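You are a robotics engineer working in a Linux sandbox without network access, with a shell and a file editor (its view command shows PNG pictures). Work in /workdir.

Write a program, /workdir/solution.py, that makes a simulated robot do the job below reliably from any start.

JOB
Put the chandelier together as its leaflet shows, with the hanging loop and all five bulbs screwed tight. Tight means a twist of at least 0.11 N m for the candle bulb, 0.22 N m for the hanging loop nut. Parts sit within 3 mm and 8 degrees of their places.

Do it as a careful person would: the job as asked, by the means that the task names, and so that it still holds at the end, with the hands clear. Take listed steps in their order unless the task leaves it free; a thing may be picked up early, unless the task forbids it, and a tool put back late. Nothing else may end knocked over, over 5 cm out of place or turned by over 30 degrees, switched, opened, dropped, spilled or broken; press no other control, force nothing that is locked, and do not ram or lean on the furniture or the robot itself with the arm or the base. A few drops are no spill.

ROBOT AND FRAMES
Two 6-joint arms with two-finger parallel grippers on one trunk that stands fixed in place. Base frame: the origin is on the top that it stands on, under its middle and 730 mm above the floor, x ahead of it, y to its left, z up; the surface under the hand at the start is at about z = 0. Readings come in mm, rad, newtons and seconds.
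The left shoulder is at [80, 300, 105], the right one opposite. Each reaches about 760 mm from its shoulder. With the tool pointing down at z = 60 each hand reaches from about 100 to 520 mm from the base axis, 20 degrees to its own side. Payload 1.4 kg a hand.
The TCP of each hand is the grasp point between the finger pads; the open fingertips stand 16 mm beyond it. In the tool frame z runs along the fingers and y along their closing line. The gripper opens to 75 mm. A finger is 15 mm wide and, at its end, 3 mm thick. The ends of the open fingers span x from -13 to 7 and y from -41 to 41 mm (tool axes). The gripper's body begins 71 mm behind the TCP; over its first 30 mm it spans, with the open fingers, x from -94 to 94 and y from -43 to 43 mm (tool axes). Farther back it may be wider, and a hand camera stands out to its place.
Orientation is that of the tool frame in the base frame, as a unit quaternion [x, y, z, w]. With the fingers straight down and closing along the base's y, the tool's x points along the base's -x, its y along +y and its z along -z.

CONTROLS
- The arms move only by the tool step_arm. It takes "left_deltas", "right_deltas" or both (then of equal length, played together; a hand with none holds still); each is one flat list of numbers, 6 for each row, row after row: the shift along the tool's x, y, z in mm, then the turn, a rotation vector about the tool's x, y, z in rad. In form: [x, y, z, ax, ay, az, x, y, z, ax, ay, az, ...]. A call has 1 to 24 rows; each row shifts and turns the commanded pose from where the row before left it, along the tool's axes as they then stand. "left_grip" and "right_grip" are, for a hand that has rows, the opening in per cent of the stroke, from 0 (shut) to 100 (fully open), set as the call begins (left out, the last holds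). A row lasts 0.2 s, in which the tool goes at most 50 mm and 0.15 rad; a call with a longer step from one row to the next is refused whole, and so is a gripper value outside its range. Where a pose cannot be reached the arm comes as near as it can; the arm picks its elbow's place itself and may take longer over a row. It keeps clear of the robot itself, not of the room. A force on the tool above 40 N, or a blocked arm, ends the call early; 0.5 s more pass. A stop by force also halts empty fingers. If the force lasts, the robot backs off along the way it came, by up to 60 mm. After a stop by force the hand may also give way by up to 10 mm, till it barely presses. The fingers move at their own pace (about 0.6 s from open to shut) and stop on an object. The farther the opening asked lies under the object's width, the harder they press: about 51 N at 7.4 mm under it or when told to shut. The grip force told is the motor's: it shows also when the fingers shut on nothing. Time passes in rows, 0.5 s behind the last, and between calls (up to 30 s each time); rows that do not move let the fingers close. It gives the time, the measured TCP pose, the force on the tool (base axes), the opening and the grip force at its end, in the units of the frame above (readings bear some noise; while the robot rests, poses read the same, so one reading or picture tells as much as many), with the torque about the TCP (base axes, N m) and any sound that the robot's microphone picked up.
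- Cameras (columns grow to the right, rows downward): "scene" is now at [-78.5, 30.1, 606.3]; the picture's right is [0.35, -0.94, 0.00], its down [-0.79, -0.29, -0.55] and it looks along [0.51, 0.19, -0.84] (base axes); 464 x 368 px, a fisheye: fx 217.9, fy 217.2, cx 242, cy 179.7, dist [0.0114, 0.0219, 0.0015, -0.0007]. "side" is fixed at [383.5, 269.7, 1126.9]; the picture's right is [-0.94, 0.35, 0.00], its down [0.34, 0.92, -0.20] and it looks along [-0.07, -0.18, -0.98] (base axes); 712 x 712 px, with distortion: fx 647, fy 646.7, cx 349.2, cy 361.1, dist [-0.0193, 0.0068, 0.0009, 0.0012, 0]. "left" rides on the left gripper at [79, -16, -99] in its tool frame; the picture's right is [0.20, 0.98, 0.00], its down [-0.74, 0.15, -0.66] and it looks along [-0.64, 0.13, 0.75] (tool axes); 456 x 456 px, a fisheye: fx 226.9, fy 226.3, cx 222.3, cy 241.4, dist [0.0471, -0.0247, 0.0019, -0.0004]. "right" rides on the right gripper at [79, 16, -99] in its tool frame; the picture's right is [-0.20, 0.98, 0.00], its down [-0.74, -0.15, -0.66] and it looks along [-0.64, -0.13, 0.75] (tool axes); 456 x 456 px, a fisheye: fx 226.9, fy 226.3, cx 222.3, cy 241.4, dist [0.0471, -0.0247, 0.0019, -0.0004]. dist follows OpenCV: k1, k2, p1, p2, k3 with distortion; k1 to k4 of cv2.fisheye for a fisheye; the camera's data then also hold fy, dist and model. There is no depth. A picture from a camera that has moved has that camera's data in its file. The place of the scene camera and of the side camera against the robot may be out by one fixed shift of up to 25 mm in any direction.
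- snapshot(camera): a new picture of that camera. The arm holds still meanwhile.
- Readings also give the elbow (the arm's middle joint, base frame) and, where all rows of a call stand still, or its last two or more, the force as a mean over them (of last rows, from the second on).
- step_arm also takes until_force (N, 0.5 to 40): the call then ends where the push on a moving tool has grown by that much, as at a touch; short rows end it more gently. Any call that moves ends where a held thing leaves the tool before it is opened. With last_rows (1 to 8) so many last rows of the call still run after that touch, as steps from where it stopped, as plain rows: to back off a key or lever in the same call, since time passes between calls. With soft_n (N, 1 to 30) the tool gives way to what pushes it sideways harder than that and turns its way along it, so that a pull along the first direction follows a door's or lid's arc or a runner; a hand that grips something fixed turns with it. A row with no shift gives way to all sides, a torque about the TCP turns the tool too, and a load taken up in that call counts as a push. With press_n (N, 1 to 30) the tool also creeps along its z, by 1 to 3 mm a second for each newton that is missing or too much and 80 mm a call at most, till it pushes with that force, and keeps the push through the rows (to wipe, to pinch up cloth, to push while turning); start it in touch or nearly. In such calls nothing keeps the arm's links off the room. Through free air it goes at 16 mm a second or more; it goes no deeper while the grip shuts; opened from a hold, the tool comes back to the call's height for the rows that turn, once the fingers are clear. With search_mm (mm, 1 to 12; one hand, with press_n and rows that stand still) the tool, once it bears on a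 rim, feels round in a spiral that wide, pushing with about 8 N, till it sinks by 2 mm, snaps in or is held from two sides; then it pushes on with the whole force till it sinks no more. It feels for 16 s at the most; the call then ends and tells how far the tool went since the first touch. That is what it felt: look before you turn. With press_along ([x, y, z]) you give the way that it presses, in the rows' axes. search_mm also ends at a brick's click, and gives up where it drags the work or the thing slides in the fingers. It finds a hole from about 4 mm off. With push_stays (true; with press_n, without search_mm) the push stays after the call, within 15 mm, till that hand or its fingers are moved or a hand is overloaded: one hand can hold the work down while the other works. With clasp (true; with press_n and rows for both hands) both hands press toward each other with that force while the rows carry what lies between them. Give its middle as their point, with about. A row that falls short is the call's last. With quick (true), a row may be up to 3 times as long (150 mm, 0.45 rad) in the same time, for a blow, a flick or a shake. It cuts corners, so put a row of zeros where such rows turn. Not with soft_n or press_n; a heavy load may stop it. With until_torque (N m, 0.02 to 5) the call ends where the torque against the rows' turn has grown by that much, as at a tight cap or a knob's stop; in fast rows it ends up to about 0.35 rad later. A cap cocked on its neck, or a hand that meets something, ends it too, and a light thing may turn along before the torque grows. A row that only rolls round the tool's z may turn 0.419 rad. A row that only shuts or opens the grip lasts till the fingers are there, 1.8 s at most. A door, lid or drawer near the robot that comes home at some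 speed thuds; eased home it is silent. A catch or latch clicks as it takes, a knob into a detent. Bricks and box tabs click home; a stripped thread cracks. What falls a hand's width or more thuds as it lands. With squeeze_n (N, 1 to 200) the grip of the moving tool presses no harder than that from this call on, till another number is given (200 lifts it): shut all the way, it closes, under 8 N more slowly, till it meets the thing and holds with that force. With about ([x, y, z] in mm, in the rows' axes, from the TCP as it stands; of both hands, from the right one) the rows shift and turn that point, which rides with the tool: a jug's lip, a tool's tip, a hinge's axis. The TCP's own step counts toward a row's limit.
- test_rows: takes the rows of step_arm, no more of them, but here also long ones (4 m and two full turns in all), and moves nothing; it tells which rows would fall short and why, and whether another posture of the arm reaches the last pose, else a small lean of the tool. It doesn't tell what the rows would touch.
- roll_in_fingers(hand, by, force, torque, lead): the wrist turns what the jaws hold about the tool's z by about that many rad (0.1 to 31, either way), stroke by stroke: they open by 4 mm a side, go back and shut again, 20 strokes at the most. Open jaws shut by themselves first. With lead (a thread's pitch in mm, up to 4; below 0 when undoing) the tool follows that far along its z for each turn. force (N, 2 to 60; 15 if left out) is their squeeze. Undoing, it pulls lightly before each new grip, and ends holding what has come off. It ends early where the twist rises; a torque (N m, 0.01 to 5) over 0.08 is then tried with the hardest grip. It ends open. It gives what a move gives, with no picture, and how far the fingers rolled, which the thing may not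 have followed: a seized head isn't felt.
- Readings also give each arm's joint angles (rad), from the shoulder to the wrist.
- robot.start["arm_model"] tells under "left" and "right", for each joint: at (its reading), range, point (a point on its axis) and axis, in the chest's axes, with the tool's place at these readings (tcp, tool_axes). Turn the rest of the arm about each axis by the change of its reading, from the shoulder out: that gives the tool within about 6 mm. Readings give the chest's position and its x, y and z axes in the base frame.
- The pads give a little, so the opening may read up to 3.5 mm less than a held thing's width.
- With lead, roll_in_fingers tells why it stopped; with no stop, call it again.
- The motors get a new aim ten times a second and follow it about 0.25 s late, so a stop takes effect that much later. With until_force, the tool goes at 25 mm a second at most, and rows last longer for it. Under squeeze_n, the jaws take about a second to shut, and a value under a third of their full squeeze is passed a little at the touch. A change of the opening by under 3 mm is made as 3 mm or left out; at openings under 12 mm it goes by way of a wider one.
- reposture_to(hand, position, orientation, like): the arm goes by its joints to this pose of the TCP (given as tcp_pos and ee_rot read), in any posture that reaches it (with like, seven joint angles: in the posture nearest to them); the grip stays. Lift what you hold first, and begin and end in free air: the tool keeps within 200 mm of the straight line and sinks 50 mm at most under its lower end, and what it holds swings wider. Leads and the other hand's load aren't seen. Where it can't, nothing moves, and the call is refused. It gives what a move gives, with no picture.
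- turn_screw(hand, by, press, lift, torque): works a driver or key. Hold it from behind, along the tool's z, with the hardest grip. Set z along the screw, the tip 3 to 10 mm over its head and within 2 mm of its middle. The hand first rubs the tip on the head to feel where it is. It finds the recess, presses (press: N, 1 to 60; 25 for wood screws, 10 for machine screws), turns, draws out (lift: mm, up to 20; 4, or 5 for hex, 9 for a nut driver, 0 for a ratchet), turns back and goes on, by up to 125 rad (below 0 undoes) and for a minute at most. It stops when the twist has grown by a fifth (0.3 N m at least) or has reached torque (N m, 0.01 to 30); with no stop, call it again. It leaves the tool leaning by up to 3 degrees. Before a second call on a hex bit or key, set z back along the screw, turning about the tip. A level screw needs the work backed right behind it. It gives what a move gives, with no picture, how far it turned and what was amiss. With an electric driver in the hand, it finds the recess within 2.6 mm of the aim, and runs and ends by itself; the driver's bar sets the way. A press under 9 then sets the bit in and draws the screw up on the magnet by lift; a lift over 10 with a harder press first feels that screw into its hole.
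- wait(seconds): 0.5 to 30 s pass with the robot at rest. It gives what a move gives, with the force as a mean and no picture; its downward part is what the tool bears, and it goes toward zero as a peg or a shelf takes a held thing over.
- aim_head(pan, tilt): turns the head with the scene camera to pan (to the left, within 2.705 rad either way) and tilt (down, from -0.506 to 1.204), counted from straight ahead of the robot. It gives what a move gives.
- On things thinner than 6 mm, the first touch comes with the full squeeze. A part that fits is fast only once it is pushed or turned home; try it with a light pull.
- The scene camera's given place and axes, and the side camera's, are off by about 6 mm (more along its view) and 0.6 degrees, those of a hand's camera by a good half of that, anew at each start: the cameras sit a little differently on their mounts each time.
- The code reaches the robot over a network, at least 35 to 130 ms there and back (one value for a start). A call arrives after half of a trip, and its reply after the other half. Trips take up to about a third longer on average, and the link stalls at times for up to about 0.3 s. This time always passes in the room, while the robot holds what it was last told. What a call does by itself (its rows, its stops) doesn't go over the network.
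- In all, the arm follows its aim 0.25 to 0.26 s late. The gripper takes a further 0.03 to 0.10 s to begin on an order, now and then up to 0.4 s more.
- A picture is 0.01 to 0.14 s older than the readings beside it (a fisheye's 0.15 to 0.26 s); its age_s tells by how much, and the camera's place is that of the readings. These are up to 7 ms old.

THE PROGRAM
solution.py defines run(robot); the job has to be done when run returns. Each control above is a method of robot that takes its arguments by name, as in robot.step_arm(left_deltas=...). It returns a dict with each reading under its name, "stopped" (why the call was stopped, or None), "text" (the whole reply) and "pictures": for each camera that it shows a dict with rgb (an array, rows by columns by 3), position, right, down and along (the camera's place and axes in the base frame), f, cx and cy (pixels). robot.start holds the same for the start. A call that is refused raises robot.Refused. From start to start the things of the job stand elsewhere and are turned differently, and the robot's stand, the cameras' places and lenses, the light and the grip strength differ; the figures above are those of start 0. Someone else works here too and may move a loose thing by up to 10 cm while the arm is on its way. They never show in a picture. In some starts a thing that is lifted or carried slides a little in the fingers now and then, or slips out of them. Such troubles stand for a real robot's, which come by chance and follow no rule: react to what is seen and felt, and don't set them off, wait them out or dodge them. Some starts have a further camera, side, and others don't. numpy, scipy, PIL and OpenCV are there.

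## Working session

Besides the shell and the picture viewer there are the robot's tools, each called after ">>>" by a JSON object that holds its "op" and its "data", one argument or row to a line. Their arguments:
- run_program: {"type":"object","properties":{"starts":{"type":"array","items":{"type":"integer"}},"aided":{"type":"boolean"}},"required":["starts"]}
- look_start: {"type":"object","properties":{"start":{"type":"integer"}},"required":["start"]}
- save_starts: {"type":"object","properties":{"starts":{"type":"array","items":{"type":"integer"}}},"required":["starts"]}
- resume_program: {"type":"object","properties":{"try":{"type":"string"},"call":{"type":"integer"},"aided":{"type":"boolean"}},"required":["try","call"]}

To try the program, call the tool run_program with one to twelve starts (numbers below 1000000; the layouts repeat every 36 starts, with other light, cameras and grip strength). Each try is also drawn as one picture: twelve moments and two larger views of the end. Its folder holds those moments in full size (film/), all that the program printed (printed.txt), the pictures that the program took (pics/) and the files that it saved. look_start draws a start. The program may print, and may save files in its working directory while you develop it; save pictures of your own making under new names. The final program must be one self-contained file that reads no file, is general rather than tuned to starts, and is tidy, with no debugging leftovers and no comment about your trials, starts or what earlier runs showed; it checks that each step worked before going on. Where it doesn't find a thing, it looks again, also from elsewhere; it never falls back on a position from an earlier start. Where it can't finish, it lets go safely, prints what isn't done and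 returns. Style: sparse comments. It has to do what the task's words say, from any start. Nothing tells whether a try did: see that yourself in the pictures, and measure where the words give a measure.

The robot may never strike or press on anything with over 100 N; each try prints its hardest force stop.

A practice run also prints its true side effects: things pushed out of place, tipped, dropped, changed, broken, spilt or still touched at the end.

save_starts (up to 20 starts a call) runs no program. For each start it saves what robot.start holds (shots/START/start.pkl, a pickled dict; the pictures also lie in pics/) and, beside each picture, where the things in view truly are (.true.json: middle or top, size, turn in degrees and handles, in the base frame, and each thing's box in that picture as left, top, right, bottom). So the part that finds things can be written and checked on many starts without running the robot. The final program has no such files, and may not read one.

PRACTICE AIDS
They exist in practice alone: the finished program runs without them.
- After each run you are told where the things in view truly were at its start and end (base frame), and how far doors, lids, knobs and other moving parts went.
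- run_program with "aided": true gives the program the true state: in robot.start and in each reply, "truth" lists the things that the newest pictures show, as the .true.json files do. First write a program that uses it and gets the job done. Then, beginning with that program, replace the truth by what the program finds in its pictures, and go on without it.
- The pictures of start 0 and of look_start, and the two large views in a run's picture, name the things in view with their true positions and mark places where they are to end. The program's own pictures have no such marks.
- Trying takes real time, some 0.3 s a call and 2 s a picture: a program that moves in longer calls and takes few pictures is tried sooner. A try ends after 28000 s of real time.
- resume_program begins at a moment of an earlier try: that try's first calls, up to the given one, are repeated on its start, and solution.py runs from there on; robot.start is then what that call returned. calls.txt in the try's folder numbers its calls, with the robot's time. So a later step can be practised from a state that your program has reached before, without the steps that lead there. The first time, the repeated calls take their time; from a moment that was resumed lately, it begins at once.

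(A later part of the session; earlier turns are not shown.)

```bash
cd /workdir && wc -l src/*.py && cat src/g_arm.py
```

```text
   164 src/a_geometry.py
   229 src/b_shapes.py
    96 src/c_parts.py
   221 src/d_vision.py
   222 src/e_model.py
   271 src/f_search.py
   221 src/g_arm.py
   208 src/h_plan.py
   250 src/i_bench.py
   372 src/j_hands.py
   126 src/k_plan.py
   141 src/l_job.py
    13 src/m_run.py
  2534 total


# ---------------------------------------------------------------- moving an arm

BAND = np.array([8.5, 6, 18, 21, 20, 13.5]) / 1000
BAND_PER_LOAD = np.array([0, 2.2, 0, 0, 0, 0]) / 1000
JITTER = np.array([0.9, 2, 2.2, 2, 1.7, 1.8]) / 1000
SUBSETS = np.array(list(itertools.product([0, 1], repeat=6)))
STROKE = 75.0
AMPLE = 30.0
ASTRAY = 0.35


class Stuck(Exception):
    """A step didn't work out."""


def gaps(centres, radii, things):
    """For each row of balls, the least room to each thing, up to AMPLE."""
    room = np.full((len(centres), len(things)), AMPLE)
    low, high = centres.min(1) - radii.max(), centres.max(1) + radii.max()
    for k, thing in enumerate(things):
        centre, reach = thing.centre, thing.shape.radius + thing.margin + AMPLE
        rows = np.flatnonzero(norm(np.clip(centre, low, high) - centre, axis=1) < reach)
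        rel = centres[rows] - centre
        i, j = np.nonzero(np.einsum("ijk,ijk->ij", rel, rel) < (reach + radii) ** 2)
        if len(i):
            np.minimum.at(room[:, k], rows[i], thing.distance(centres[rows[i], j]) - radii[j] - thing.margin)
    return room


def placed(poses, balls):
    return balls[:, :3] @ np.swapaxes(poses[:, :3, :3], 1, 2) + poses[:, None, :3, 3]


def between(waypoints, step=0.03):
    """Postures close together along straight joint moves."""
    waypoints = np.array(waypoints)
    k, t = spread(abs(np.diff(waypoints, axis=0)).max(1), step)
    return np.vstack([waypoints[k] + t[:, None] * (waypoints[k + 1] - waypoints[k]), waypoints[-1]])


class Arm(ArmModel):
    """An arm that is led by its joints, each of which trails its aim by a dead band."""

    def __init__(self, robot, side):
        super().__init__(side, EYE)
        self.robot, self.reply, self.other = robot, robot.start, None
        self.aim, self.band, self.unsure = self.told_joints(), BAND.copy(), np.zeros(6, bool)
        self.read(robot.start)
        tool = shift(robot.start[side + "_tcp_pos"])
        tool[:3, :3] = Rotation.from_quat(robot.start[side + "_ee_rot"]).as_matrix()
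        self.told_mount = inverse(tool) @ View(robot.start["pictures"][side]).told
        self.woods, self.shunned, self.grip, self.squeeze = [], [], STROKE, 200

    def told_joints(self):
        q = np.array(self.reply[self.side + "_joint angles"])[[0, 1, 3, 4, 5, 6]] - np.r_[0, 0, 1, 1, 1, 0] * np.pi / 2
        return q * ([-1, 1, 1, 1, 1, 1] if self.side == "left" else [1, 1, 1, 1, -1, -1])

    def read(self, reply):
        self.reply = reply
        self.q, self.opening = self.told_joints(), reply[self.side + "_gripper_width"]
        self.strain = np.clip((self.aim - self.q) / 0.012, -1, 1)

    def snap(self):
        view = View(self.robot.snapshot(camera=self.side)["pictures"][self.side])
        self.q = solve_joints(self.side, view.told @ inverse(self.told_mount))[0]
        view.side, view.state = self.side, (self.q, self.strain, self.opening)
        return view

    def rooms(self, qs, things, opening=None, cargo=()):
        """For each posture, the room to each thing, the table and the upper arm. Cargo is points on the tool."""
        qs = np.reshape(qs, (-1, 6))
        hand = hand_balls(self.side, self.opening if opening is None else opening)
        hand = np.vstack([hand, np.insert(np.reshape(cargo, (-1, 3)), 3, 0, axis=1)])
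        out = [np.zeros((0, len(things) + 2))]
        for first in range(0, len(qs), 500):
            poses = self.base @ np.array(link_poses(self.side, qs[first:first + 500]))
            groups = [(poses[6], hand)] + [(poses[k], np.array(b, float)) for k, b in LINK_BALLS.items()]
            centres, radii = np.concatenate([placed(*g) for g in groups], 1), np.concatenate([b[:, 3] for _, b in groups])
            own = UPPER_ARM.distance(placed(inverse(poses[1]) @ poses[6], hand[::-3])) - hand[::-3, 3]
            out.append(np.c_[gaps(centres, radii, things), (centres[..., 2] - radii).min(1) + 2, own.min(1) - 15])
        return np.concatenate(out)

    def clearance(self, qs, things, opening=None, cargo=()):
        return self.rooms(qs, things, opening, cargo).min(1)

    def gap(self, qs, things):
        """The least room to these things alone."""
        return self.rooms(qs, things)[:, :-2].min()

    def play(self, aims, **options):
        """Runs rows through these aims. Tells whether they ran to their end."""
        for first in range(0, len(aims), 24):
            poses = forward(self.side, [self.aim, *aims[first:first + 24]])
            rows = [untwist(T) for T in inverse(poses[:-1]) @ poses[1:]]
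            try:
                reply = self.robot.step_arm(**{self.side + "_deltas": np.concatenate(rows).tolist()}, **options)
            except self.robot.Refused as refusal:
                raise Stuck(refusal) from None
            self.aim = np.array(aims[first:first + 24][-1])
            self.read(reply)
            if reply["stopped"]:
                # A stop sets the commanded poses of both arms to the measured ones.
                self.aim, self.other.aim = self.q.copy(), self.other.q.copy()
            elif short := re.search(r"\(row (\d+):.*? short by ([\d.]+) mm and ([\d.]+) rad", reply["text"]):
                asked, lacking = poses[int(short[1])], [[float(short[2])], [float(short[3])]]
                back = offset(asked, forward(self.side, self.q)).reshape(2, 3)
                back = unit(back) * np.minimum(norm(back, axis=1, keepdims=True), lacking)
                self.aim = solve_joints(self.side, nudged(asked, back.ravel()))[0]
            elif abs(self.aim - self.q).max() < ASTRAY:
                continue
            if abs(self.aim - self.q).max() > ASTRAY:
                self.aim = self.q.copy()
            self.unsure[:] = True
            return False
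        return True

    def move(self, postures, speed=40.0, free=True, **options):
        """Goes through true postures at speed mm a row. In free air it learns the dead bands."""
        aims, last, lag, run = [self.aim], self.posture, (self.aim - self.q) * (speed < 25), np.zeros(6)
        for goal in postures:
            way = np.sign(goal - last) * (abs(goal - last) > 1e-6)
            for q, slack in ((last, 0.75), (goal, 1)):
                band = self.band + BAND_PER_LOAD * abs(load(self.side, q))
                lead = np.clip(lag * way, band, band + 0.008) * slack
                aim = np.clip(q - self.deviation(q, way) + way * lead, LOW - 0.025, HIGH + 0.025)
                aims.append(np.where((aim - aims[-1]) * way > 0, aim, aims[-1]) if slack < 1 else
                            np.where(way, aim, aims[-1]))
            run = np.where(run * way < 0, 0, run) + goal - last
            lag, last = lag * (abs(goal - last) < 0.01), goal
        fine = np.vstack([self.aim, between(aims, 0.01)])
        poses = forward(self.side, fine)
        shifts = norm(np.diff(poses[:, :3, 3], axis=0), axis=1)
        turns = norm(np.diff(poses[:, :3, :3], axis=0), axis=(1, 2)) / np.sqrt(2)
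        time = np.r_[0, np.cumsum(np.maximum(shifts / speed, turns / min(0.135, speed / 100)) + 1e-9)]
        pace = np.ones(int(np.ceil(time[-1])))
        if len(pace) > 2:
            pace = np.r_[0.3, 0.7, pace[2:], 0.7, 0.3]
        ticks = np.cumsum(pace) / pace.sum() * time[-1]
        rows = np.stack([np.interp(ticks, time, joint) for joint in fine.T], 1)
        done = self.play([*rows, rows[-1]], **options)
        if not done and "until_torque" not in options and "left the tool" not in self.reply["text"]:
            self.shunned.append(rows[-1])
        if done and free:
            surplus, far = (self.aim - self.q - way * band) * abs(way), run * way > 0.01
            self.unsure |= abs(surplus * far).max() > 0.045
            found = surplus * (far & self.unsure)
            surplus = np.clip(np.where(far | (surplus * way > 0.006), surplus - found, 0), -0.02, 0.02)
            self.aim, self.unsure = self.aim - found - 0.5 * surplus, self.unsure & ~far
            self.band = np.clip(self.band + 0.12 * surplus * way, 0.4 * BAND - 0.002, 1.6 * BAND + 0.004)
        return done

    def line(self, goal):
        """Postures that take the tool straight to the goal pose."""
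        start = self.tool
        way = offset(start, goal)
        count = int(max(norm(way[:3]) / 15, norm(way[3:]) / 0.1)) + 1
        qs, room = self.joints(np.array([nudged(start, way * (k + 1) / count) for k in range(count)]))
        if room.min() < -0.03:
            raise Stuck("out of reach")
        return qs

    def adjust(self, point, error, tolerance, free=True):
        """Shifts and turns a point of the tool by error, with as few joints as will do."""
        J = about(self.tool[:3, 3], point) @ jacobian(self.side, self.posture) / np.array(tolerance)[:, None]
        wish = error / tolerance
        A = J * SUBSETS[:, None]
        steps = np.linalg.solve(np.swapaxes(A, 1, 2) @ A + 100 * np.eye(6), (wish @ A)[..., None])[..., 0]
        scatter = JITTER * np.where(steps * self.strain < 0, 2, 1) * SUBSETS
        cost = ((steps @ J.T - wish) ** 2).sum(1) + scatter ** 2 @ (J ** 2).sum(0)
        step = steps[cost.argmin()]
        if step.any():
            self.move([self.posture + step], 12, free)
        return step.any()

    def set_grip(self, opening, squeeze=200):
        self.grip, self.squeeze = opening, squeeze
        self.play([self.aim], squeeze_n=squeeze, **{self.side + "_grip": 100 * opening / STROKE})

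    def route(self, goal, things, cargo=(), opening=None):
        """Waypoints to a posture that keep clear of things, or None."""
        start = self.posture
        ends = self.rooms([start, goal], things, opening, cargo)

        def is_clear(waypoints, berth):
            for step in (0.25, 0.025):
                qs = between(waypoints, step)
                away = np.stack([abs(qs - start).max(1), abs(qs - goal).max(1)], 1)
                needed = np.minimum((ends - 2 + 60 * away[..., None]).min(1), berth)
                if (self.rooms(qs, things, opening, cargo) < needed).any():
                    return False
            return True

        def lifted(q, count):
            T = forward(self.side, q)
            ups = [nudged(T, np.r_[RANDOM.normal(0, 50, 2), RANDOM.uniform(20, 260), RANDOM.normal(0, 0.35, 3)])
                   for _ in range(count)]
            raised = q + RANDOM.normal((0, -0.5, 0.2, 0, 0, 0), 0.3, (count, 6)) * RANDOM.uniform(0.2, 1.2, (count, 1))
            tools = RANDOM.permutation([*ups, *forward(self.side, raised)])
            qs, room = solve_joints(self.side, tools, self.errors[ZERO])
            qs = qs[room > 0.03]
            return list(qs[self.clearance(qs, things, opening, cargo) > 12])

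        def length(waypoints):
            return abs(np.diff(waypoints, axis=0) * [1.5, 1.5, 1.2, 1, 0.8, 0.7]).max(1).sum()

        for berth, count in ((20, 40), (12, 100), (6, 240)):
            if is_clear([start, goal], berth):
                return [goal]
            first, last = lifted(start, count), lifted(goal, count)
            vias = first + last + lifted((start + goal) / 2, count)
            for via in sorted(vias, key=lambda v: length([start, v, goal]))[:count // 2]:
                if is_clear([start, via, goal], berth):
                    return [via, goal]
            first = [v for v in first[:count // 4] if is_clear([start, v], berth)]
            last = [v for v in last[:count // 4] if is_clear([v, goal], berth)]
            for a, b in sorted(itertools.product(first, last), key=lambda p: length([start, *p, goal]))[:count // 2]:
                if is_clear([a, b], berth):
                    return [a, b, goal]
        return None
```

```bash
cd /workdir && cat src/c_parts.py src/h_plan.py
```

```text
# ---------------------------------------------------------------- the chandelier and its jig

BRONZE, BLACK, STEEL, BRASS, CREAM, GLASS, WALNUT, GREEN, PINE, PLY, GREY, PAPER, SHADE, GLARE = range(14)
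BOARD_TOP = 12.0
ARM_SPAN = 122.0
SOCKET_TOP, COLLAR_TOP, HUB_TOP, STEM_TOP, HOLDER_TOP = 140.0, 80.0, 75.0, 206.0, 16.2

HUB = Lathe([(0, 10.6), (12.4, 19), (23.9, 35), (30, 48), (30, 68.5), (20.4, 75), (0, 75)], BRONZE)
STEM = Lathe([(0, 75), (4.8, 75), (4.8, 204.5), (3.5, 206), (0, 206)], STEEL)
SOCKET = Lathe([(0, 80), (9.8, 80), (9.8, 140), (7.5, 140), (5.5, 138), (5.5, 128), (0, 128)], BLACK)
COLLAR = Lathe([(0, 69.5), (4.7, 69.5), (14, 76.3), (14, 80), (0, 80)], BRONZE)
BOW = Tube([(29.2, 59.6), (36.8, 61.5), (44.3, 61.5), (51.1, 55.6), (55.3, 44), (59.6, 29.9), (66, 17.1), (73.8, 8.1),
            (83.7, 4.3), (94.6, 4.1), (105.1, 8.2), (113.6, 17.2), (119.4, 30.6), (121.9, 45.7), (122, 70)], 3.9, BRONZE)
FRAME = Group([(HUB, EYE), (STEM, EYE),
               (Group([(SOCKET, shift(ARM_SPAN, 0, 0)), (COLLAR, shift(ARM_SPAN, 0, 0)), (BOW, EYE)], 5), EYE)])

NUT = Lathe([(5.1, 0), (13.1, 0), (13.1, 17.2), (0, 17.2), (0, 16), (5.1, 16)], BRONZE)
RING = Lathe([(15.75 + 2.9 * np.cos(a), 2.9 * np.sin(a)) for a in np.arange(10) * np.pi / 5], BRONZE)
RING_HEIGHT = 35.9
SHAPES = {
    "foot": Lathe([(5.3, 0), (27, 0), (27, 9), (11, 16), (5.3, 16)], BRASS),
    "vase": Lathe([(5.3, 0), (12.4, 0), (19.6, 5.9), (22, 15), (20.2, 25), (16.2, 36), (10.9, 50), (5.3, 50)], WALNUT),
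    "ball": Lathe([(5.5, 0)] + [(19.1 * np.cos(a), 17 + 19.6 * np.sin(a)) for a in np.linspace(-1.05, 1.05, 11)]
                  + [(5.5, 34)], GREEN),
    "neck": Lathe([(5.3, 0), (16, 0), (16, 8.9), (9, 15), (5.3, 15)], BRASS),
    "loop": Group([(NUT, EYE), (RING, shift(0, 0, RING_HEIGHT) @ turn(1, np.pi / 2))]),
    "cup": Lathe([(10.8, 0), (13.7, 0), (26, 4.7), (26, 14), (25, 14), (25, 5.3), (14, 2.7), (10.8, 2.7)], BRASS),
    "sleeve": Lathe([(10.8, 0), (12.5, 0), (12.5, 56), (10.8, 56)], CREAM),
    "bulb": Group([(Lathe([(0, -1), (2, -1), (5.4, 1), (5.4, 11), (0, 11)], STEEL), EYE),
                   (Lathe([(0, 11), (9.1, 11), (11, 15), (14.7, 24), (16.9, 34), (17.5, 44), (16.3, 54), (14.1, 64),
                           (10.1, 74), (5.3, 83), (1.7, 87.2), (0, 87.2)], GLASS), EYE)]),
}

SKINS = {kind: skin(shape) for kind, shape in SHAPES.items()}
COUNTS = Counter(foot=1, vase=1, ball=1, neck=1, loop=1, cup=5, sleeve=5, bulb=5)
COLUMN = ("foot", "vase", "ball", "neck")
FINISHES = {"foot": [BRASS], "vase": [WALNUT], "ball": [GREEN], "neck": [BRASS], "loop": [BRONZE],
            "cup": [BRASS], "sleeve": [CREAM], "bulb": [GLASS]}

BOARD_SIZE = np.array([169.5, 420.0])
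PEGS = [(Lathe([(7.2, 0), (14, 0), (14, 16.2), (7.2, 16.2)], PINE),
         [(120, -215), (120, -295), (120, -375), (45, -255), (45, -335)]),
        (Lathe([(0, 0), (4, 0), (4, 10), (0, 10)], PINE), [(-40, -215), (-40, -295), (-40, -375), (-120, -255)]),
        (Lathe([(0, 0), (8.6, 0), (8.6, 14), (0, 14)], PINE),
         [(-50.5, 250), (-50.5, 315), (-50.5, 380), (-121, 285), (-121, 350)]),
        (Lathe([(0, 0), (12.8, 0), (12.8, 8), (8, 8), (8, 14), (0, 14)], PINE),
         [(35, 290), (35, 375), (120, 205), (120, 290), (120, 375)])]
BOARD = Group([(box((*-BOARD_SIZE, -BOARD_TOP), (*BOARD_SIZE, 0), PLY), EYE)]
              + [(peg, shift(x, y, 0)) for peg, spots in PEGS for x, y in spots])

# A higher bench with things on it stands beyond the board's left end.
NEIGHBOUR = [box((-150, 538, 0), (700, 900, 145), PINE), box((-150, 630, 0), (700, 900, 380), PINE)]
LEAFLET = Block([(x, y, z) for y in (-210, 210) for x, z in ((0, 0), (0, 5), (150, 265), (158, 262), (200, 0))], PAPER)

# Sections of a finger: z, its span in x, its outer face, and its inner face at both ends of the span.
FINGER_SECTIONS = [(16, -4.7, 6.2, 3.6, 0, 0), (0.7, -18.2, 5.2, 4.1, 0, 0.1), (-47, -58.9, 7.6, 21.4, 2.6, 1.1),
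                   (-62, -80, 5.9, 24, 3.9, 2)]
FINGERS = {sign: Group([(Block([(x, sign * y, z) for z, x0, x1, outer, y0, y1 in pair
                                for x, y in ((x0, y0), (x0, outer), (x1, y1), (x1, outer))], GREY), EYE)
                        for pair in zip(FINGER_SECTIONS, FINGER_SECTIONS[1:])]) for sign in (1, -1)}
PALM = Group([(box((-94, -62, -70), (8, 62, -60), GREY), EYE), (box((-88, -46, -92), (3, 46, -70), GREY), EYE),
              (Lathe([(0, -200), (31, -200), (31, -92), (0, -92)], GREY), shift(-44, 0, 0))])


UPPER_ARM, FOREARM, WRIST = rod(38, -35, 300, GREY), rod(38, -35, 285, GREY), rod(52, -110, 35, GREY)
CAMERA = Group([(rod(18, -130, -95, GREY), shift(86, 0, 0)), (Tube([(-20, -126), (80, -126)], 14, GREY), EYE)])
STAND = Group([(box((-34, -101, 0), (40, 101, 18), GREY), EYE), (rod(42, 0, 140, GREY), EYE)])
MAST = Lathe([(0, 0), (70, 0), (70, 50), (42, 140), (42, 700), (0, 700)], GREY)


def hand_things(tool, opening, margin=0.0):
    fingers = [Thing(FINGERS[sign], tool @ shift(0, sign * opening / 2, 0), margin=margin) for sign in (1, -1)]
    return fingers + [Thing(PALM, tool, margin=margin)]


def camera_place(side):
    return np.array([86.0, -17.0 * SIDES[side], -110.0])


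def hand_balls(side, opening):
    """Balls (x, y, z, radius) that cover a hand; those far from the fingertips have room to spare."""
    finger = [(14, 1.8, [-4, 0, 4.5]), (8, 2.1, [-9, -3, 3.5]), (0, 2.4, [-15.5, -9, -3, 3.5]),
              (-10, 4.2, [-22, -14, -6, 2]), (-21, 6.2, [-30, -20, -10, 0]), (-34, 8.5, [-39, -26, -14, -2]),
              (-48, 11, [-49, -34, -19, -4]), (-62, 13, [-80, -62, -44, -25, -6])]
    balls = [(x, s * (opening / 2 + r), z, r) for s in (1, -1) for z, r, xs in finger for x in xs]
    balls += [(x, y, -76, 18) for x in (-78, -56, -32, -8) for y in (-46, -23, 0, 23, 46)]
    balls += [(-44, 0, z, 36) for z in (-115, -150, -185)]
    balls += [(x, -10 * SIDES[side], -126, 12) for x in (5, 25, 45, 65)] + [(*camera_place(side), 24)]
    return np.array(balls, float)


LINK_BALLS = {1: [(0, 0, z, 45) for z in (130, 200, 264)],
              2: [(245 * t, 0, 60 * t, 45) for t in (0.25, 0.5, 0.75, 1)],
              3: [(40, 0, -35, 38), (40, 0, -74, 38), (0, 0, -50, 40)]}




# ---------------------------------------------------------------- choosing grips

# Per kind: the squeeze, and where the pads may close on it (height, width there, cost).
HOLDS = {"foot": (30, [(7, 54, 0)]), "vase": (20, [(15, 43.8, 0)]), "ball": (15, [(17, 38.4, 0)]),
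         "neck": (22, [(6.5, 32, 0)]), "loop": (32, [(RING_HEIGHT, 37.2, 0), (12, 25.8, 0), (6, 25.8, 0.3)]),
         "cup": (10, [(9.5, 52, 0)]), "sleeve": (9, [(12, 25, 0), (28, 25, 0), (44, 25, 0)]),
         "bulb": (18, [(43, 35, 0), (34, 34.4, 0.8), (52, 34, 0.8)])}
PADS = [((-4, 0, 2), 0), ((-1.5, 0, 8), 0.3), ((2, 0, 12.5), 0.9), ((1.5, 0, 15), 3)]
TILTS = np.radians(np.arange(-180, 180, 7.5))
HEADING_STEP = np.pi / 18
HEADINGS = turn(2, np.arange(36) * HEADING_STEP)
HOVER, WIDE, NARROW = 9.0, 16.0, 8.0

# Per screwed kind: how far above home its thread takes and tightening may begin, and its lead per rad.
# Then the height of the grip for turning; and for tightening the squeeze, how far the hand bears down to
# keep the frame from turning along, and the moment to be read, which includes the joints' friction.
Thread = namedtuple("Thread", "start near lead grip squeeze press tight")
THREADS = {"bulb": Thread(7.6, 1.2, 0.38, 43, 30, 0, 0.38), "loop": Thread(6, 0.7, 0.24, 19, 50, 8, 0.52)}


def hold_at(height, tilt, pad=PADS[0][0]):
    """The tool's pose in a part's frame, with the pads at this height on its axis."""
    return tool_pose((0, 0, height), 0, tilt) @ shift(-np.array(pad))


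class Grips:
    """The ways to hold a kind of part, before it is turned about its axis."""

    def __init__(self, kind):
        self.squeeze, places = HOLDS[kind]
        ways = [(hold_at(h, tilt, pad), width, cost + extra)
                for (h, width, cost), (pad, extra), tilt in itertools.product(places, PADS, TILTS)]
        if kind == "loop":
            ring = shift(0, 0, RING_HEIGHT)
            ways += [(ring @ turn(0, skew) @ inverse(ring) @ hold, width, cost + 0.8)
                     for hold, width, cost in ways if width > 30 and 0 < cost < 1 for skew in (-0.6, -0.3, 0.3, 0.6)]
        ways = [w for w in ways if self.is_clean(kind, *w[:2])]
        self.poses, self.widths, self.costs = map(np.array, zip(*ways))
        self.sides = np.arange(36) % 18 == 0 if kind == "loop" else np.ones(36, bool)

    @staticmethod
    def is_clean(kind, hold, width):
        """Whether the fingers touch the part nowhere else."""
        points = apply(inverse(hold), SKINS[kind])
        return min(t.distance(points).min() for t in hand_things(EYE, width + 5)) > 1


def widened(width, extra):
    return np.minimum(width + extra, STROKE)


GRIPS = {kind: Grips(kind) for kind in SHAPES}


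def effort(arm, tools, things, opening, wanted=True):
    """The cost of each tool pose: infinite if out of reach or blocked, nought if there is room to spare."""
    cost = np.full(tools.shape[:-2], np.inf)
    for value in np.unique(opening):
        ok = wanted & (opening == value) & (cost > 0)
        balls = hand_balls(arm.side, value)
        ok[ok] = (tools[ok][:, 2] @ np.insert(balls[:, :3], 3, 1, axis=1).T - balls[:, 3]).min(1) > -1.5
        qs, room = arm.joints(tools[ok])
        ok[ok] = room > 0.04
        qs, room = qs[room > 0.04], room[room > 0.04]
        gap = arm.clearance(qs, things, value)
        cramped = np.maximum(7 - gap, 0) ** 2 / 8
        strained = np.maximum(0.22 - room, 0) ** 2 * 100 + qs[:, 4:] ** 2 @ [0.15, 0.06]
        strained += np.maximum(-0.6 - qs[:, 2], 0) ** 2 * 25 + np.maximum(-SIDES[arm.side] * qs[:, 0] - 1.15, 0) ** 2 * 70
        strained += sum(5 * np.exp(-((qs - q) ** 2).sum(1) / 0.15) for q in arm.shunned)
        cost[ok] = np.where(gap > 0.8, cramped + strained, np.inf)
    return cost


def flips(kind, pose):
    """The poses that look just like this one."""
    middle = shift(SHAPES[kind].centre)
    return [pose] + [pose @ middle @ FLIP @ inverse(middle)] * (kind in ("sleeve", "ball"))


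class Seat:
    """Where a part goes: its pose on a base when home, and how far above that it first meets the base."""

    def __init__(self, kind, base, local, depth=0.0):
        self.kind, self.base, self.local, self.depth = kind, base, local, depth
        self.screwed = kind in THREADS and base.kind == "frame"
        self.sides = GRIPS[kind].sides | (local[2, 2] > 0.9)

    def pose(self, height=0.0):
        return shift(0, 0, height) @ self.base.pose @ self.local

    @property
    def mouth(self):
        return self.pose(self.depth)

    def spin(self, part):
        local = inverse(self.pose()) @ part.pose
        return np.arctan2(local[1, 0], local[0, 0])


def swing_counts(free):
    """For each heading, how many steps the tool can turn clockwise from it."""
    count, run = np.zeros(free.shape, int), free
    for k in range(1, free.shape[-1] // 2 + 4):
        run = run & np.roll(free, k, -1)
        count += run
    return count


def seat_efforts(arm, seat, holds, widths, things, wanted=True):
    """For each hold and heading: the cost of putting the part on, and the height at which to let go."""
    opening = widened(np.max(widths), NARROW)
    turned = HEADINGS @ holds[:, None]
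    cost = effort(arm, seat.pose(seat.depth + HOVER) @ turned, things, opening, wanted & seat.sides)
    if seat.screwed:
        start = THREADS[seat.kind].start
        lower = effort(arm, seat.pose(start) @ turned, things, opening, cost < np.inf)
        swing = swing_counts(lower < 4)
        short = np.where(swing > 1, np.maximum(10 - swing, 0) ** 2 / 10 + 6 * (swing < 3), np.inf)
        return np.maximum(cost, lower) + short, np.full(cost.shape, start)
    best, release = np.full(cost.shape, np.inf), np.zeros(cost.shape)
    for height in np.linspace(max(seat.depth - 12, 0), 0, int(seat.depth / 12) + 1):
        cost = np.maximum(cost, effort(arm, seat.pose(height) @ turned, things, opening, cost < best))
        total = cost + (height / 25) ** 2
        release[total < best] = height
        best = np.minimum(best, total)
    return best, release


def pick_efforts(arm, kind, pose, things, wanted):
    """For each grip and side: the cost of taking the part so, and the opening to come with."""
    grips = GRIPS[kind]
    tools = pose @ HEADINGS @ grips.poses[:, None]
    openings, wanted = [widened(grips.widths[:, None], extra) for extra in (WIDE, NARROW)], wanted[:, None] & grips.sides
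    wide = effort(arm, tools, things, openings[0], wanted)
    narrow = effort(arm, tools, things, openings[1], wanted & (wide > 1.5))
    return np.minimum(wide, narrow) + grips.costs[:, None], np.where(wide <= narrow, *openings)


def way_out(arm, tool, things, opening, cargo=(), lengths=(6, 14, 26, 42)):
    """The direction in which the tool best leaves this pose, and the room on that way."""
    back = -tool[:3, 2]
    ways = np.vstack([UP, unit(UP + back), back, *(unit(HEADINGS[::3, :3, 0] + UP * rise) for rise in (1.7, 0.35))])
    qs, room = arm.joints(shift(ways[:, None] * np.array(lengths)[:, None]) @ tool)
    gap = arm.clearance(qs, things, opening, cargo).reshape(room.shape)
    gap = np.where(room > 0.02, np.minimum(gap, 5), -9).min(1)
    best = (gap - 0.02 * np.arange(len(ways))).argmax()
    return ways[best], gap[best]


class Pick:
    """A way to get at a part that is taken to have this pose, and the seat it is to go to or the push to give it."""

    def __init__(self, cost, arm, part, pose, hold, width, opening, seat, push=None):
        self.cost, self.arm, self.part, self.pose = cost, arm, part, pose
        self.hold, self.width, self.opening, self.seat, self.push = hold, width, opening, seat, push

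    def find_ways(self, things):
        """Works out the ways in and out; tells whether there are any."""
        tool, kind = self.pose @ self.hold, self.part.kind
        self.way_in, room_in = way_out(self.arm, tool, things, self.opening)
        others = [t for t in things if t is not self.part]
        self.way_up, room_up = way_out(self.arm, tool, others, self.width, apply(inverse(self.hold), SKINS[kind]))
        return room_in > 0.3 and (room_up > -1 or not self.seat)


def cheapest(picks):
    return min(filter(None, picks), key=lambda p: p.cost, default=None)


def best_pick(arm, part, seat, things, onward):
    """The cheapest pick, given the onward cost of each grip; None if there is none."""
    grips, options = GRIPS[part.kind], []
    for pose in flips(part.kind, part.pose):
        cost, opening = pick_efforts(arm, part.kind, pose, things, onward < np.inf)
        cost += onward[:, None]
        for g, side in zip(*np.unravel_index(np.argsort(cost, None)[:12], cost.shape)):
            if cost[g, side] < np.inf:
                hold = HEADINGS[side] @ grips.poses[g]
                options.append(Pick(cost[g, side], arm, part, pose, hold, grips.widths[g], opening[g, side], seat))
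    return next((p for p in sorted(options, key=lambda p: p.cost) if p.find_ways(things)), None)


def vantage(arm, target, across, things, ranges=(170, 230, 300), rises=(0.15, 0.5)):
    """A tool pose from which the camera sees the target well, looking along the level direction across."""
    bearing, far, rise, aside, tilt = np.array(list(itertools.product(
        np.arange(24) * np.pi / 12, ranges, rises, (-0.6, 0, 0.6), (0.25, 0.55, 0.85)))).T
    eyes = target + far[:, None] * unit(np.stack([-np.cos(bearing), -np.sin(bearing), rise], 1))
    tools = tool_pose(eyes, bearing + aside, tilt) @ shift(-arm.mount[:3, 3])
    tools = np.concatenate([arm.tool[None], tools])
    qs, room = arm.joints(tools)
    cameras = tools @ arm.mount
    sight = target - cameras[:, :3, 3]
    cost = norm(sight, axis=1) / (abs(unit(sight[:, :2]) @ across[:2]) + 0.01) + 25 * abs(qs - arm.posture).max(1)
    cost[0] *= 0.8
    ok = np.flatnonzero((room > 0.06) & (angle_between(sight, cameras[:, :3, 2]) < 0.8))
    ok = ok[arm.clearance(qs[ok], things, STROKE) > 18]
    probes = target + np.outer([-22, -8, 6, 20], UP) + np.outer([10, -10, 10, -10], np.cross(UP, across))
    best = (np.inf, None)
    for k in ok[np.argsort(cost[ok])]:
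        if cost[k] > best[0]:
            break
        eye = cameras[k, :3, 3]
        near = probes + 32 * unit(eye - probes)
        hidden = np.any([t.hides(near, eye, -2) for t in things + hand_things(tools[k], STROKE)], 0)
        best = min(best, (cost[k] * (1 + 2 * hidden.mean()), k), key=lambda b: b[0])
    return None if best[1] is None else tools[best[1]]
```

```bash
cd /workdir && cat src/i_bench.py
```

```text
# ---------------------------------------------------------------- looking round

# Survey poses: reach from the shoulder, bearing toward the middle, height, tilt, roll and turn of the lean.
HIGH_VIEWS = [(230, 45, 290, 42, 0, 0), (330, 15, 300, 50, 0, 30), (330, 15, 300, 50, 75, 0), (330, 50, 310, 50, -50, -25)]
LOW_VIEWS = [(200, 60, 175, 12, 0, 0), (200, 20, 170, 5, 0, 0), (200, -20, 170, 5, 0, 0), (200, -55, 170, 5, 0, 0),
             (350, -20, 180, 18, 0, 0), (350, 10, 200, 25, 0, 0), (400, -10, 200, 30, 86, 0), (280, 10, 200, 20, -86, 0)]
FAR_VIEWS = [(430, 5, 220, 35, 0, 0), (430, -30, 200, 30, 0, 0), (420, 35, 320, 55, 0, 0)]
PARKED = [(220, -15, 280, 42, 0, 0), (220, -70, 280, 42, 0, 0)]


def survey_pose(side, reach, bearing, height, tilt, roll, lean):
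    bearing, roll, lean = -SIDES[side] * np.radians([bearing, roll, lean])
    point = shoulder(side) * [1, 1, 0] + [reach * np.cos(bearing), reach * np.sin(bearing), height]
    return tool_pose(point, bearing + lean, np.radians(tilt), roll)


class Bench:
    """What the robot knows of the work top, and how it looks and gets about there."""

    def __init__(self, robot):
        self.arms = {side: Arm(robot, side) for side in SIDES}
        for arm, other in itertools.permutations(self.arms.values()):
            arm.other = other
        self.est = Estimate(self.arms)
        self.frame, self.board = self.est.frame, self.est.board
        self.loose, self.guesses, self.furniture, self.stand = [], [], [], None
        for side in SIDES:
            view = View(robot.start["pictures"][side])
            self.tint(self.arms[side], view)
            self.est.find_mount(side, view)
        self.robot_things = [Thing(MAST, EYE, margin=8)] + [
            Thing(STAND, shift(shoulder(side) * [1, 1, 0]), margin=3) for side in SIDES]

    def things(self, arm=None, without=None):
        """All that an arm has to keep clear of."""
        out = self.robot_things + self.furniture + self.loose + self.guesses + list(self.est.mounted)
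        if self.board in self.est.landmarks:
            out += [self.frame, *self.est.jig, *(Thing(shape, self.board.pose) for shape in NEIGHBOUR)]
        elif self.est.landmarks:
            out += [self.frame, *(Thing(shape, shift(self.frame.pose[:3, 3] - (25, 40, 0))) for shape in NEIGHBOUR)]
        if arm:
            out += arm.other.body(margin=22)
        return [t for t in out if t is not without]

    def allow_touch(self, depth):
        """Lets the fingers graze the board and the loose parts."""
        for thing in (*self.loose, *self.est.jig):
            thing.margin = {"slab": -1.5 - depth, "peg": -depth / 4}.get(thing.kind, -depth)

    def cargo(self, arm):
        part = self.est.part
        return apply(inverse(arm.tool) @ part.pose, SKINS[part.kind][::2]) if self.est.holder == arm.side else ()

    def go(self, arm, tool, opening=None):
        """Takes the tool to a pose round all that is in the way."""
        goal, room = arm.joints(tool)
        if room < 0:
            raise Stuck("out of reach")
        self.make_room(arm, [arm.posture, goal])
        route = arm.route(goal, self.things(arm), self.cargo(arm), opening)
        if route is None and self.park(arm.other, goal):
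            route = arm.route(goal, self.things(arm), self.cargo(arm), opening)
        if route is None:
            raise Stuck("no free way")
        options = {} if opening is None else {arm.side + "_grip": 100 * opening / STROKE}
        if not arm.move(route, 30 if self.est.holder == arm.side else 42, **options):
            raise Stuck(arm.reply["stopped"] or "the arm fell short")
        self.est.set()

    def make_room(self, arm, postures, margin=25):
        if arm.gap(postures, arm.other.body()) < margin:
            self.park(arm.other, postures)

    @staticmethod
    def parking(arm, spot=PARKED[0]):
        return arm.joints(survey_pose(arm.side, *spot))[0]

    def park(self, arm, coming=()):
        """Takes an arm away from the other one and from the postures that this is coming to. Tells whether it moved."""
        other, goal = arm.other, self.parking(arm)
        if other.gap(np.append(other.posture, coming), arm.body(goal)) < AMPLE:
            goal = self.parking(arm, PARKED[1])
        route = abs(goal - arm.posture).max() > 0.15 and arm.route(goal, self.things(arm), self.cargo(arm))
        return bool(route) and arm.move(route)

    def snap(self, arm):
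        view = arm.snap()
        view.other_arm = arm.other.body()
        self.est.travel(arm.side)
        self.est.pose_view(view)
        self.tint(arm, view)
        return view

    @staticmethod
    def tint(arm, view):
        """Gives a view its camera's colour of the work top."""
        if len(arm.woods) < 12 and (wood := view.wood_colour()) is not None:
            arm.woods.append(wood)
        view.wood = np.median(arm.woods, 0) if arm.woods else USUAL_WOOD

    def track(self, view):
        """Takes in a picture. Tells whether it shows the followed part where it was thought to be."""
        est, others = self.est, self.loose + self.furniture

        def lacks(fit, shape, least, points):
            share, count = fit.support(shape)
            return share < least and count > points

        fit = est.trial(view, others)
        if lacks(fit, FRAME, 0.42, 100) or lacks(fit, BOARD, 0.2, 150):
            before = est.x.copy(), est.cov.copy()
            for remedy in range(3):
                est.doubt_arm(view.side, 5 * (remedy == 0))
                est.doubt(self.frame, 10 * (remedy == 1))
                if remedy == 2:
                    self.seek_frame(view)
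                again = est.trial(view, others)
                note("retry", remedy, fit.support(FRAME), again.support(FRAME), fit.support(BOARD), again.support(BOARD))
                if again.support(FRAME)[0] > 0.45 or again.support()[0] > fit.support()[0] + 0.15:
                    fit = again
                    break
            else:
                est.cov = before[1]
                est.set(before[0])
                est.pose_view(view)
                return False
        if est.part and est.holder not in SIDES and lacks(fit, est.part.shape, 0.36 if est.part.kind == "loop" else 0.3, 25):
            before = est.cov.copy()
            est.doubt_part(*(((0.2, 0.2, 2), (0.01, 0.01, 0.35)) if est.holder == "frame" else (5, 0.25)))
            again = est.trial(view, others)
            note("retry part", fit.support(est.part.shape), again.support(est.part.shape))
            (share, count), (better, left) = fit.support(est.part.shape), again.support(est.part.shape)
            if better > max(share + 0.13, 0.36 if est.holder else 0.43) and left > 0.6 * count:
                fit = again
            else:
                est.cov = before
        est.accept(view, fit)
        record(self, view, fit)
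        view.share = fit.support(est.part.shape)[0] if est.part else 0
        return view.share > 0.27 or view.share > 0.17 and coloured(est.part, [view], [*others, *est.jig]) > 0.55

    def look(self, arm):
        return self.track(self.snap(arm))

    def seek_frame(self, view):
        plan = Plan([view], np.array([18.0, 45, 75, 110, 140]))
        spots = plan_points(0)
        allowed = (spots[..., 0] > 170) & (spots[..., 0] < 620) & (abs(spots[..., 1]) < 380)
        place = plan.best_place(FRAME, [BRONZE, BLACK], BOARD_TOP, np.arange(18) * np.pi / 45, allowed, (8, 20))
        if self.frame in self.est.landmarks:
            known = self.est.x[Estimate.PLACES["frame"]][2]
            place[2] = known + wrap((place[2] - known) * 5) / 5
        self.est.put(self.frame, place, 20)
        self.stand = None

    def survey_views(self, poses, scatter=0.0):
        for arm in self.arms.values():
            for pose in poses:
                tool = survey_pose(arm.side, *(pose + scatter * RANDOM.normal(0, (25, 8, 4, 2, 8, 8))))
                q, room = arm.joints(tool)
                if room > 0.01 and arm.clearance(q, self.things(arm), STROKE)[0] > 20:
                    with suppress(Stuck):
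                        self.go(arm, tool, STROKE)
                        yield self.snap(arm)
            self.park(arm)

    def check_frame(self):
        """Looks from above whether the frame still stands where it did."""
        for view in self.survey_views(HIGH_VIEWS[:1], 1.0):
            self.track(view)

    def recall(self, views):
        """Goes through earlier pictures again."""
        now = {side: (arm.q, arm.strain, arm.opening) for side, arm in self.arms.items()}
        for view in views:
            arm = self.arms[view.side]
            arm.q, arm.strain, arm.opening = view.state
            view.wood = np.median(arm.woods, 0)
            self.est.travel(view.side)
            self.track(view)
        for side, arm in self.arms.items():
            arm.q, arm.strain, arm.opening = now[side]
            self.est.travel(side)

    def survey(self):
        """Calibrates the arms on the frame and the board, and finds the parts."""
        for arm in self.arms.values():
            raised = arm.joints(shift(0, 0, 25) @ arm.tool)[0]
            arm.move([raised, self.parking(arm)])
        views = []
        for view in itertools.chain(self.survey_views(HIGH_VIEWS), self.survey_views(LOW_VIEWS)):
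            if not views:
                self.seek_frame(view)
            self.track(view)
            views.append(view)
        self.furniture = [find_leaflet(views, [self.frame])]
        self.furniture[0].margin = 10
        plan = Plan(views, np.array([24.0]), [self.frame])
        near = norm(plan_points(0) - self.frame.pose[:3, 3], axis=-1) < 200
        self.est.put(self.board, plan.best_place(BOARD, [PINE], BOARD_TOP, np.linspace(-0.3, 0.3, 31), near), 4)
        self.recall(views)
        self.find_loose(views, False)
        if self.missing():
            self.take_stock(False)

    def missing(self):
        return COUNTS - Counter(part.kind for part in (*self.loose, *self.est.mounted))

    def close_ups(self, target):
        """Two pictures of a spot from different sides."""
        self.est.follow(None)
        arm, views = self.arms["left" if target[1] > 0 else "right"], []
        self.park(arm.other)
        for side in (-0.8, 0.8):
            across = apply(turn(2, side), unit((target - shoulder(arm.side)) * [1, 1, 0]))
            tool = vantage(arm, target + 10 * UP, across, self.things(arm), (120, 160, 220), (0.7, 1.2, 2))
            if tool is not None:
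                self.go(arm, tool, STROKE)
                views.append(self.snap(arm))
                self.track(views[-1])
        return views

    def take_stock(self, tumbled):
        """Looks over the work top anew for the parts that aren't on the frame."""
        self.est.follow(None)
        views = list(self.survey_views(LOW_VIEWS + FAR_VIEWS, 1.0))
        self.recall(views)
        self.find_loose(views, tumbled)

    def find_loose(self, views, tumbled):
        """Keeps the loose parts that still show in these views, and searches for the others."""
        known = [self.frame, *self.furniture, *self.est.mounted]
        for part in list(self.loose):
            others = [*known, *self.est.jig, *(p for p in self.loose if p is not part)]
            score, found = best_fit(part.kind, [part.pose], nearest_views(views, part.centre, others, 4), others)
            part.pose = found.pose
            if score < 0.33:
                self.loose.remove(part)
        sure, self.guesses = find_parts(views, self.board, self.missing(), known + self.loose, tumbled, SURE)
        self.loose += sure
        for guess in self.guesses[:8]:
            if self.missing()[guess.kind] and is_apart(guess, self.loose):
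                with suppress(Stuck):
                    views = views + self.close_ups(guess.centre)
                self.loose += find_parts(views, self.board, self.missing(), known + self.loose, tumbled, SURE)[0]
        self.guesses = []
        if self.missing():
            self.loose += find_parts(views, self.board, self.missing(), known + self.loose, tumbled, LIKELY)[0]
```

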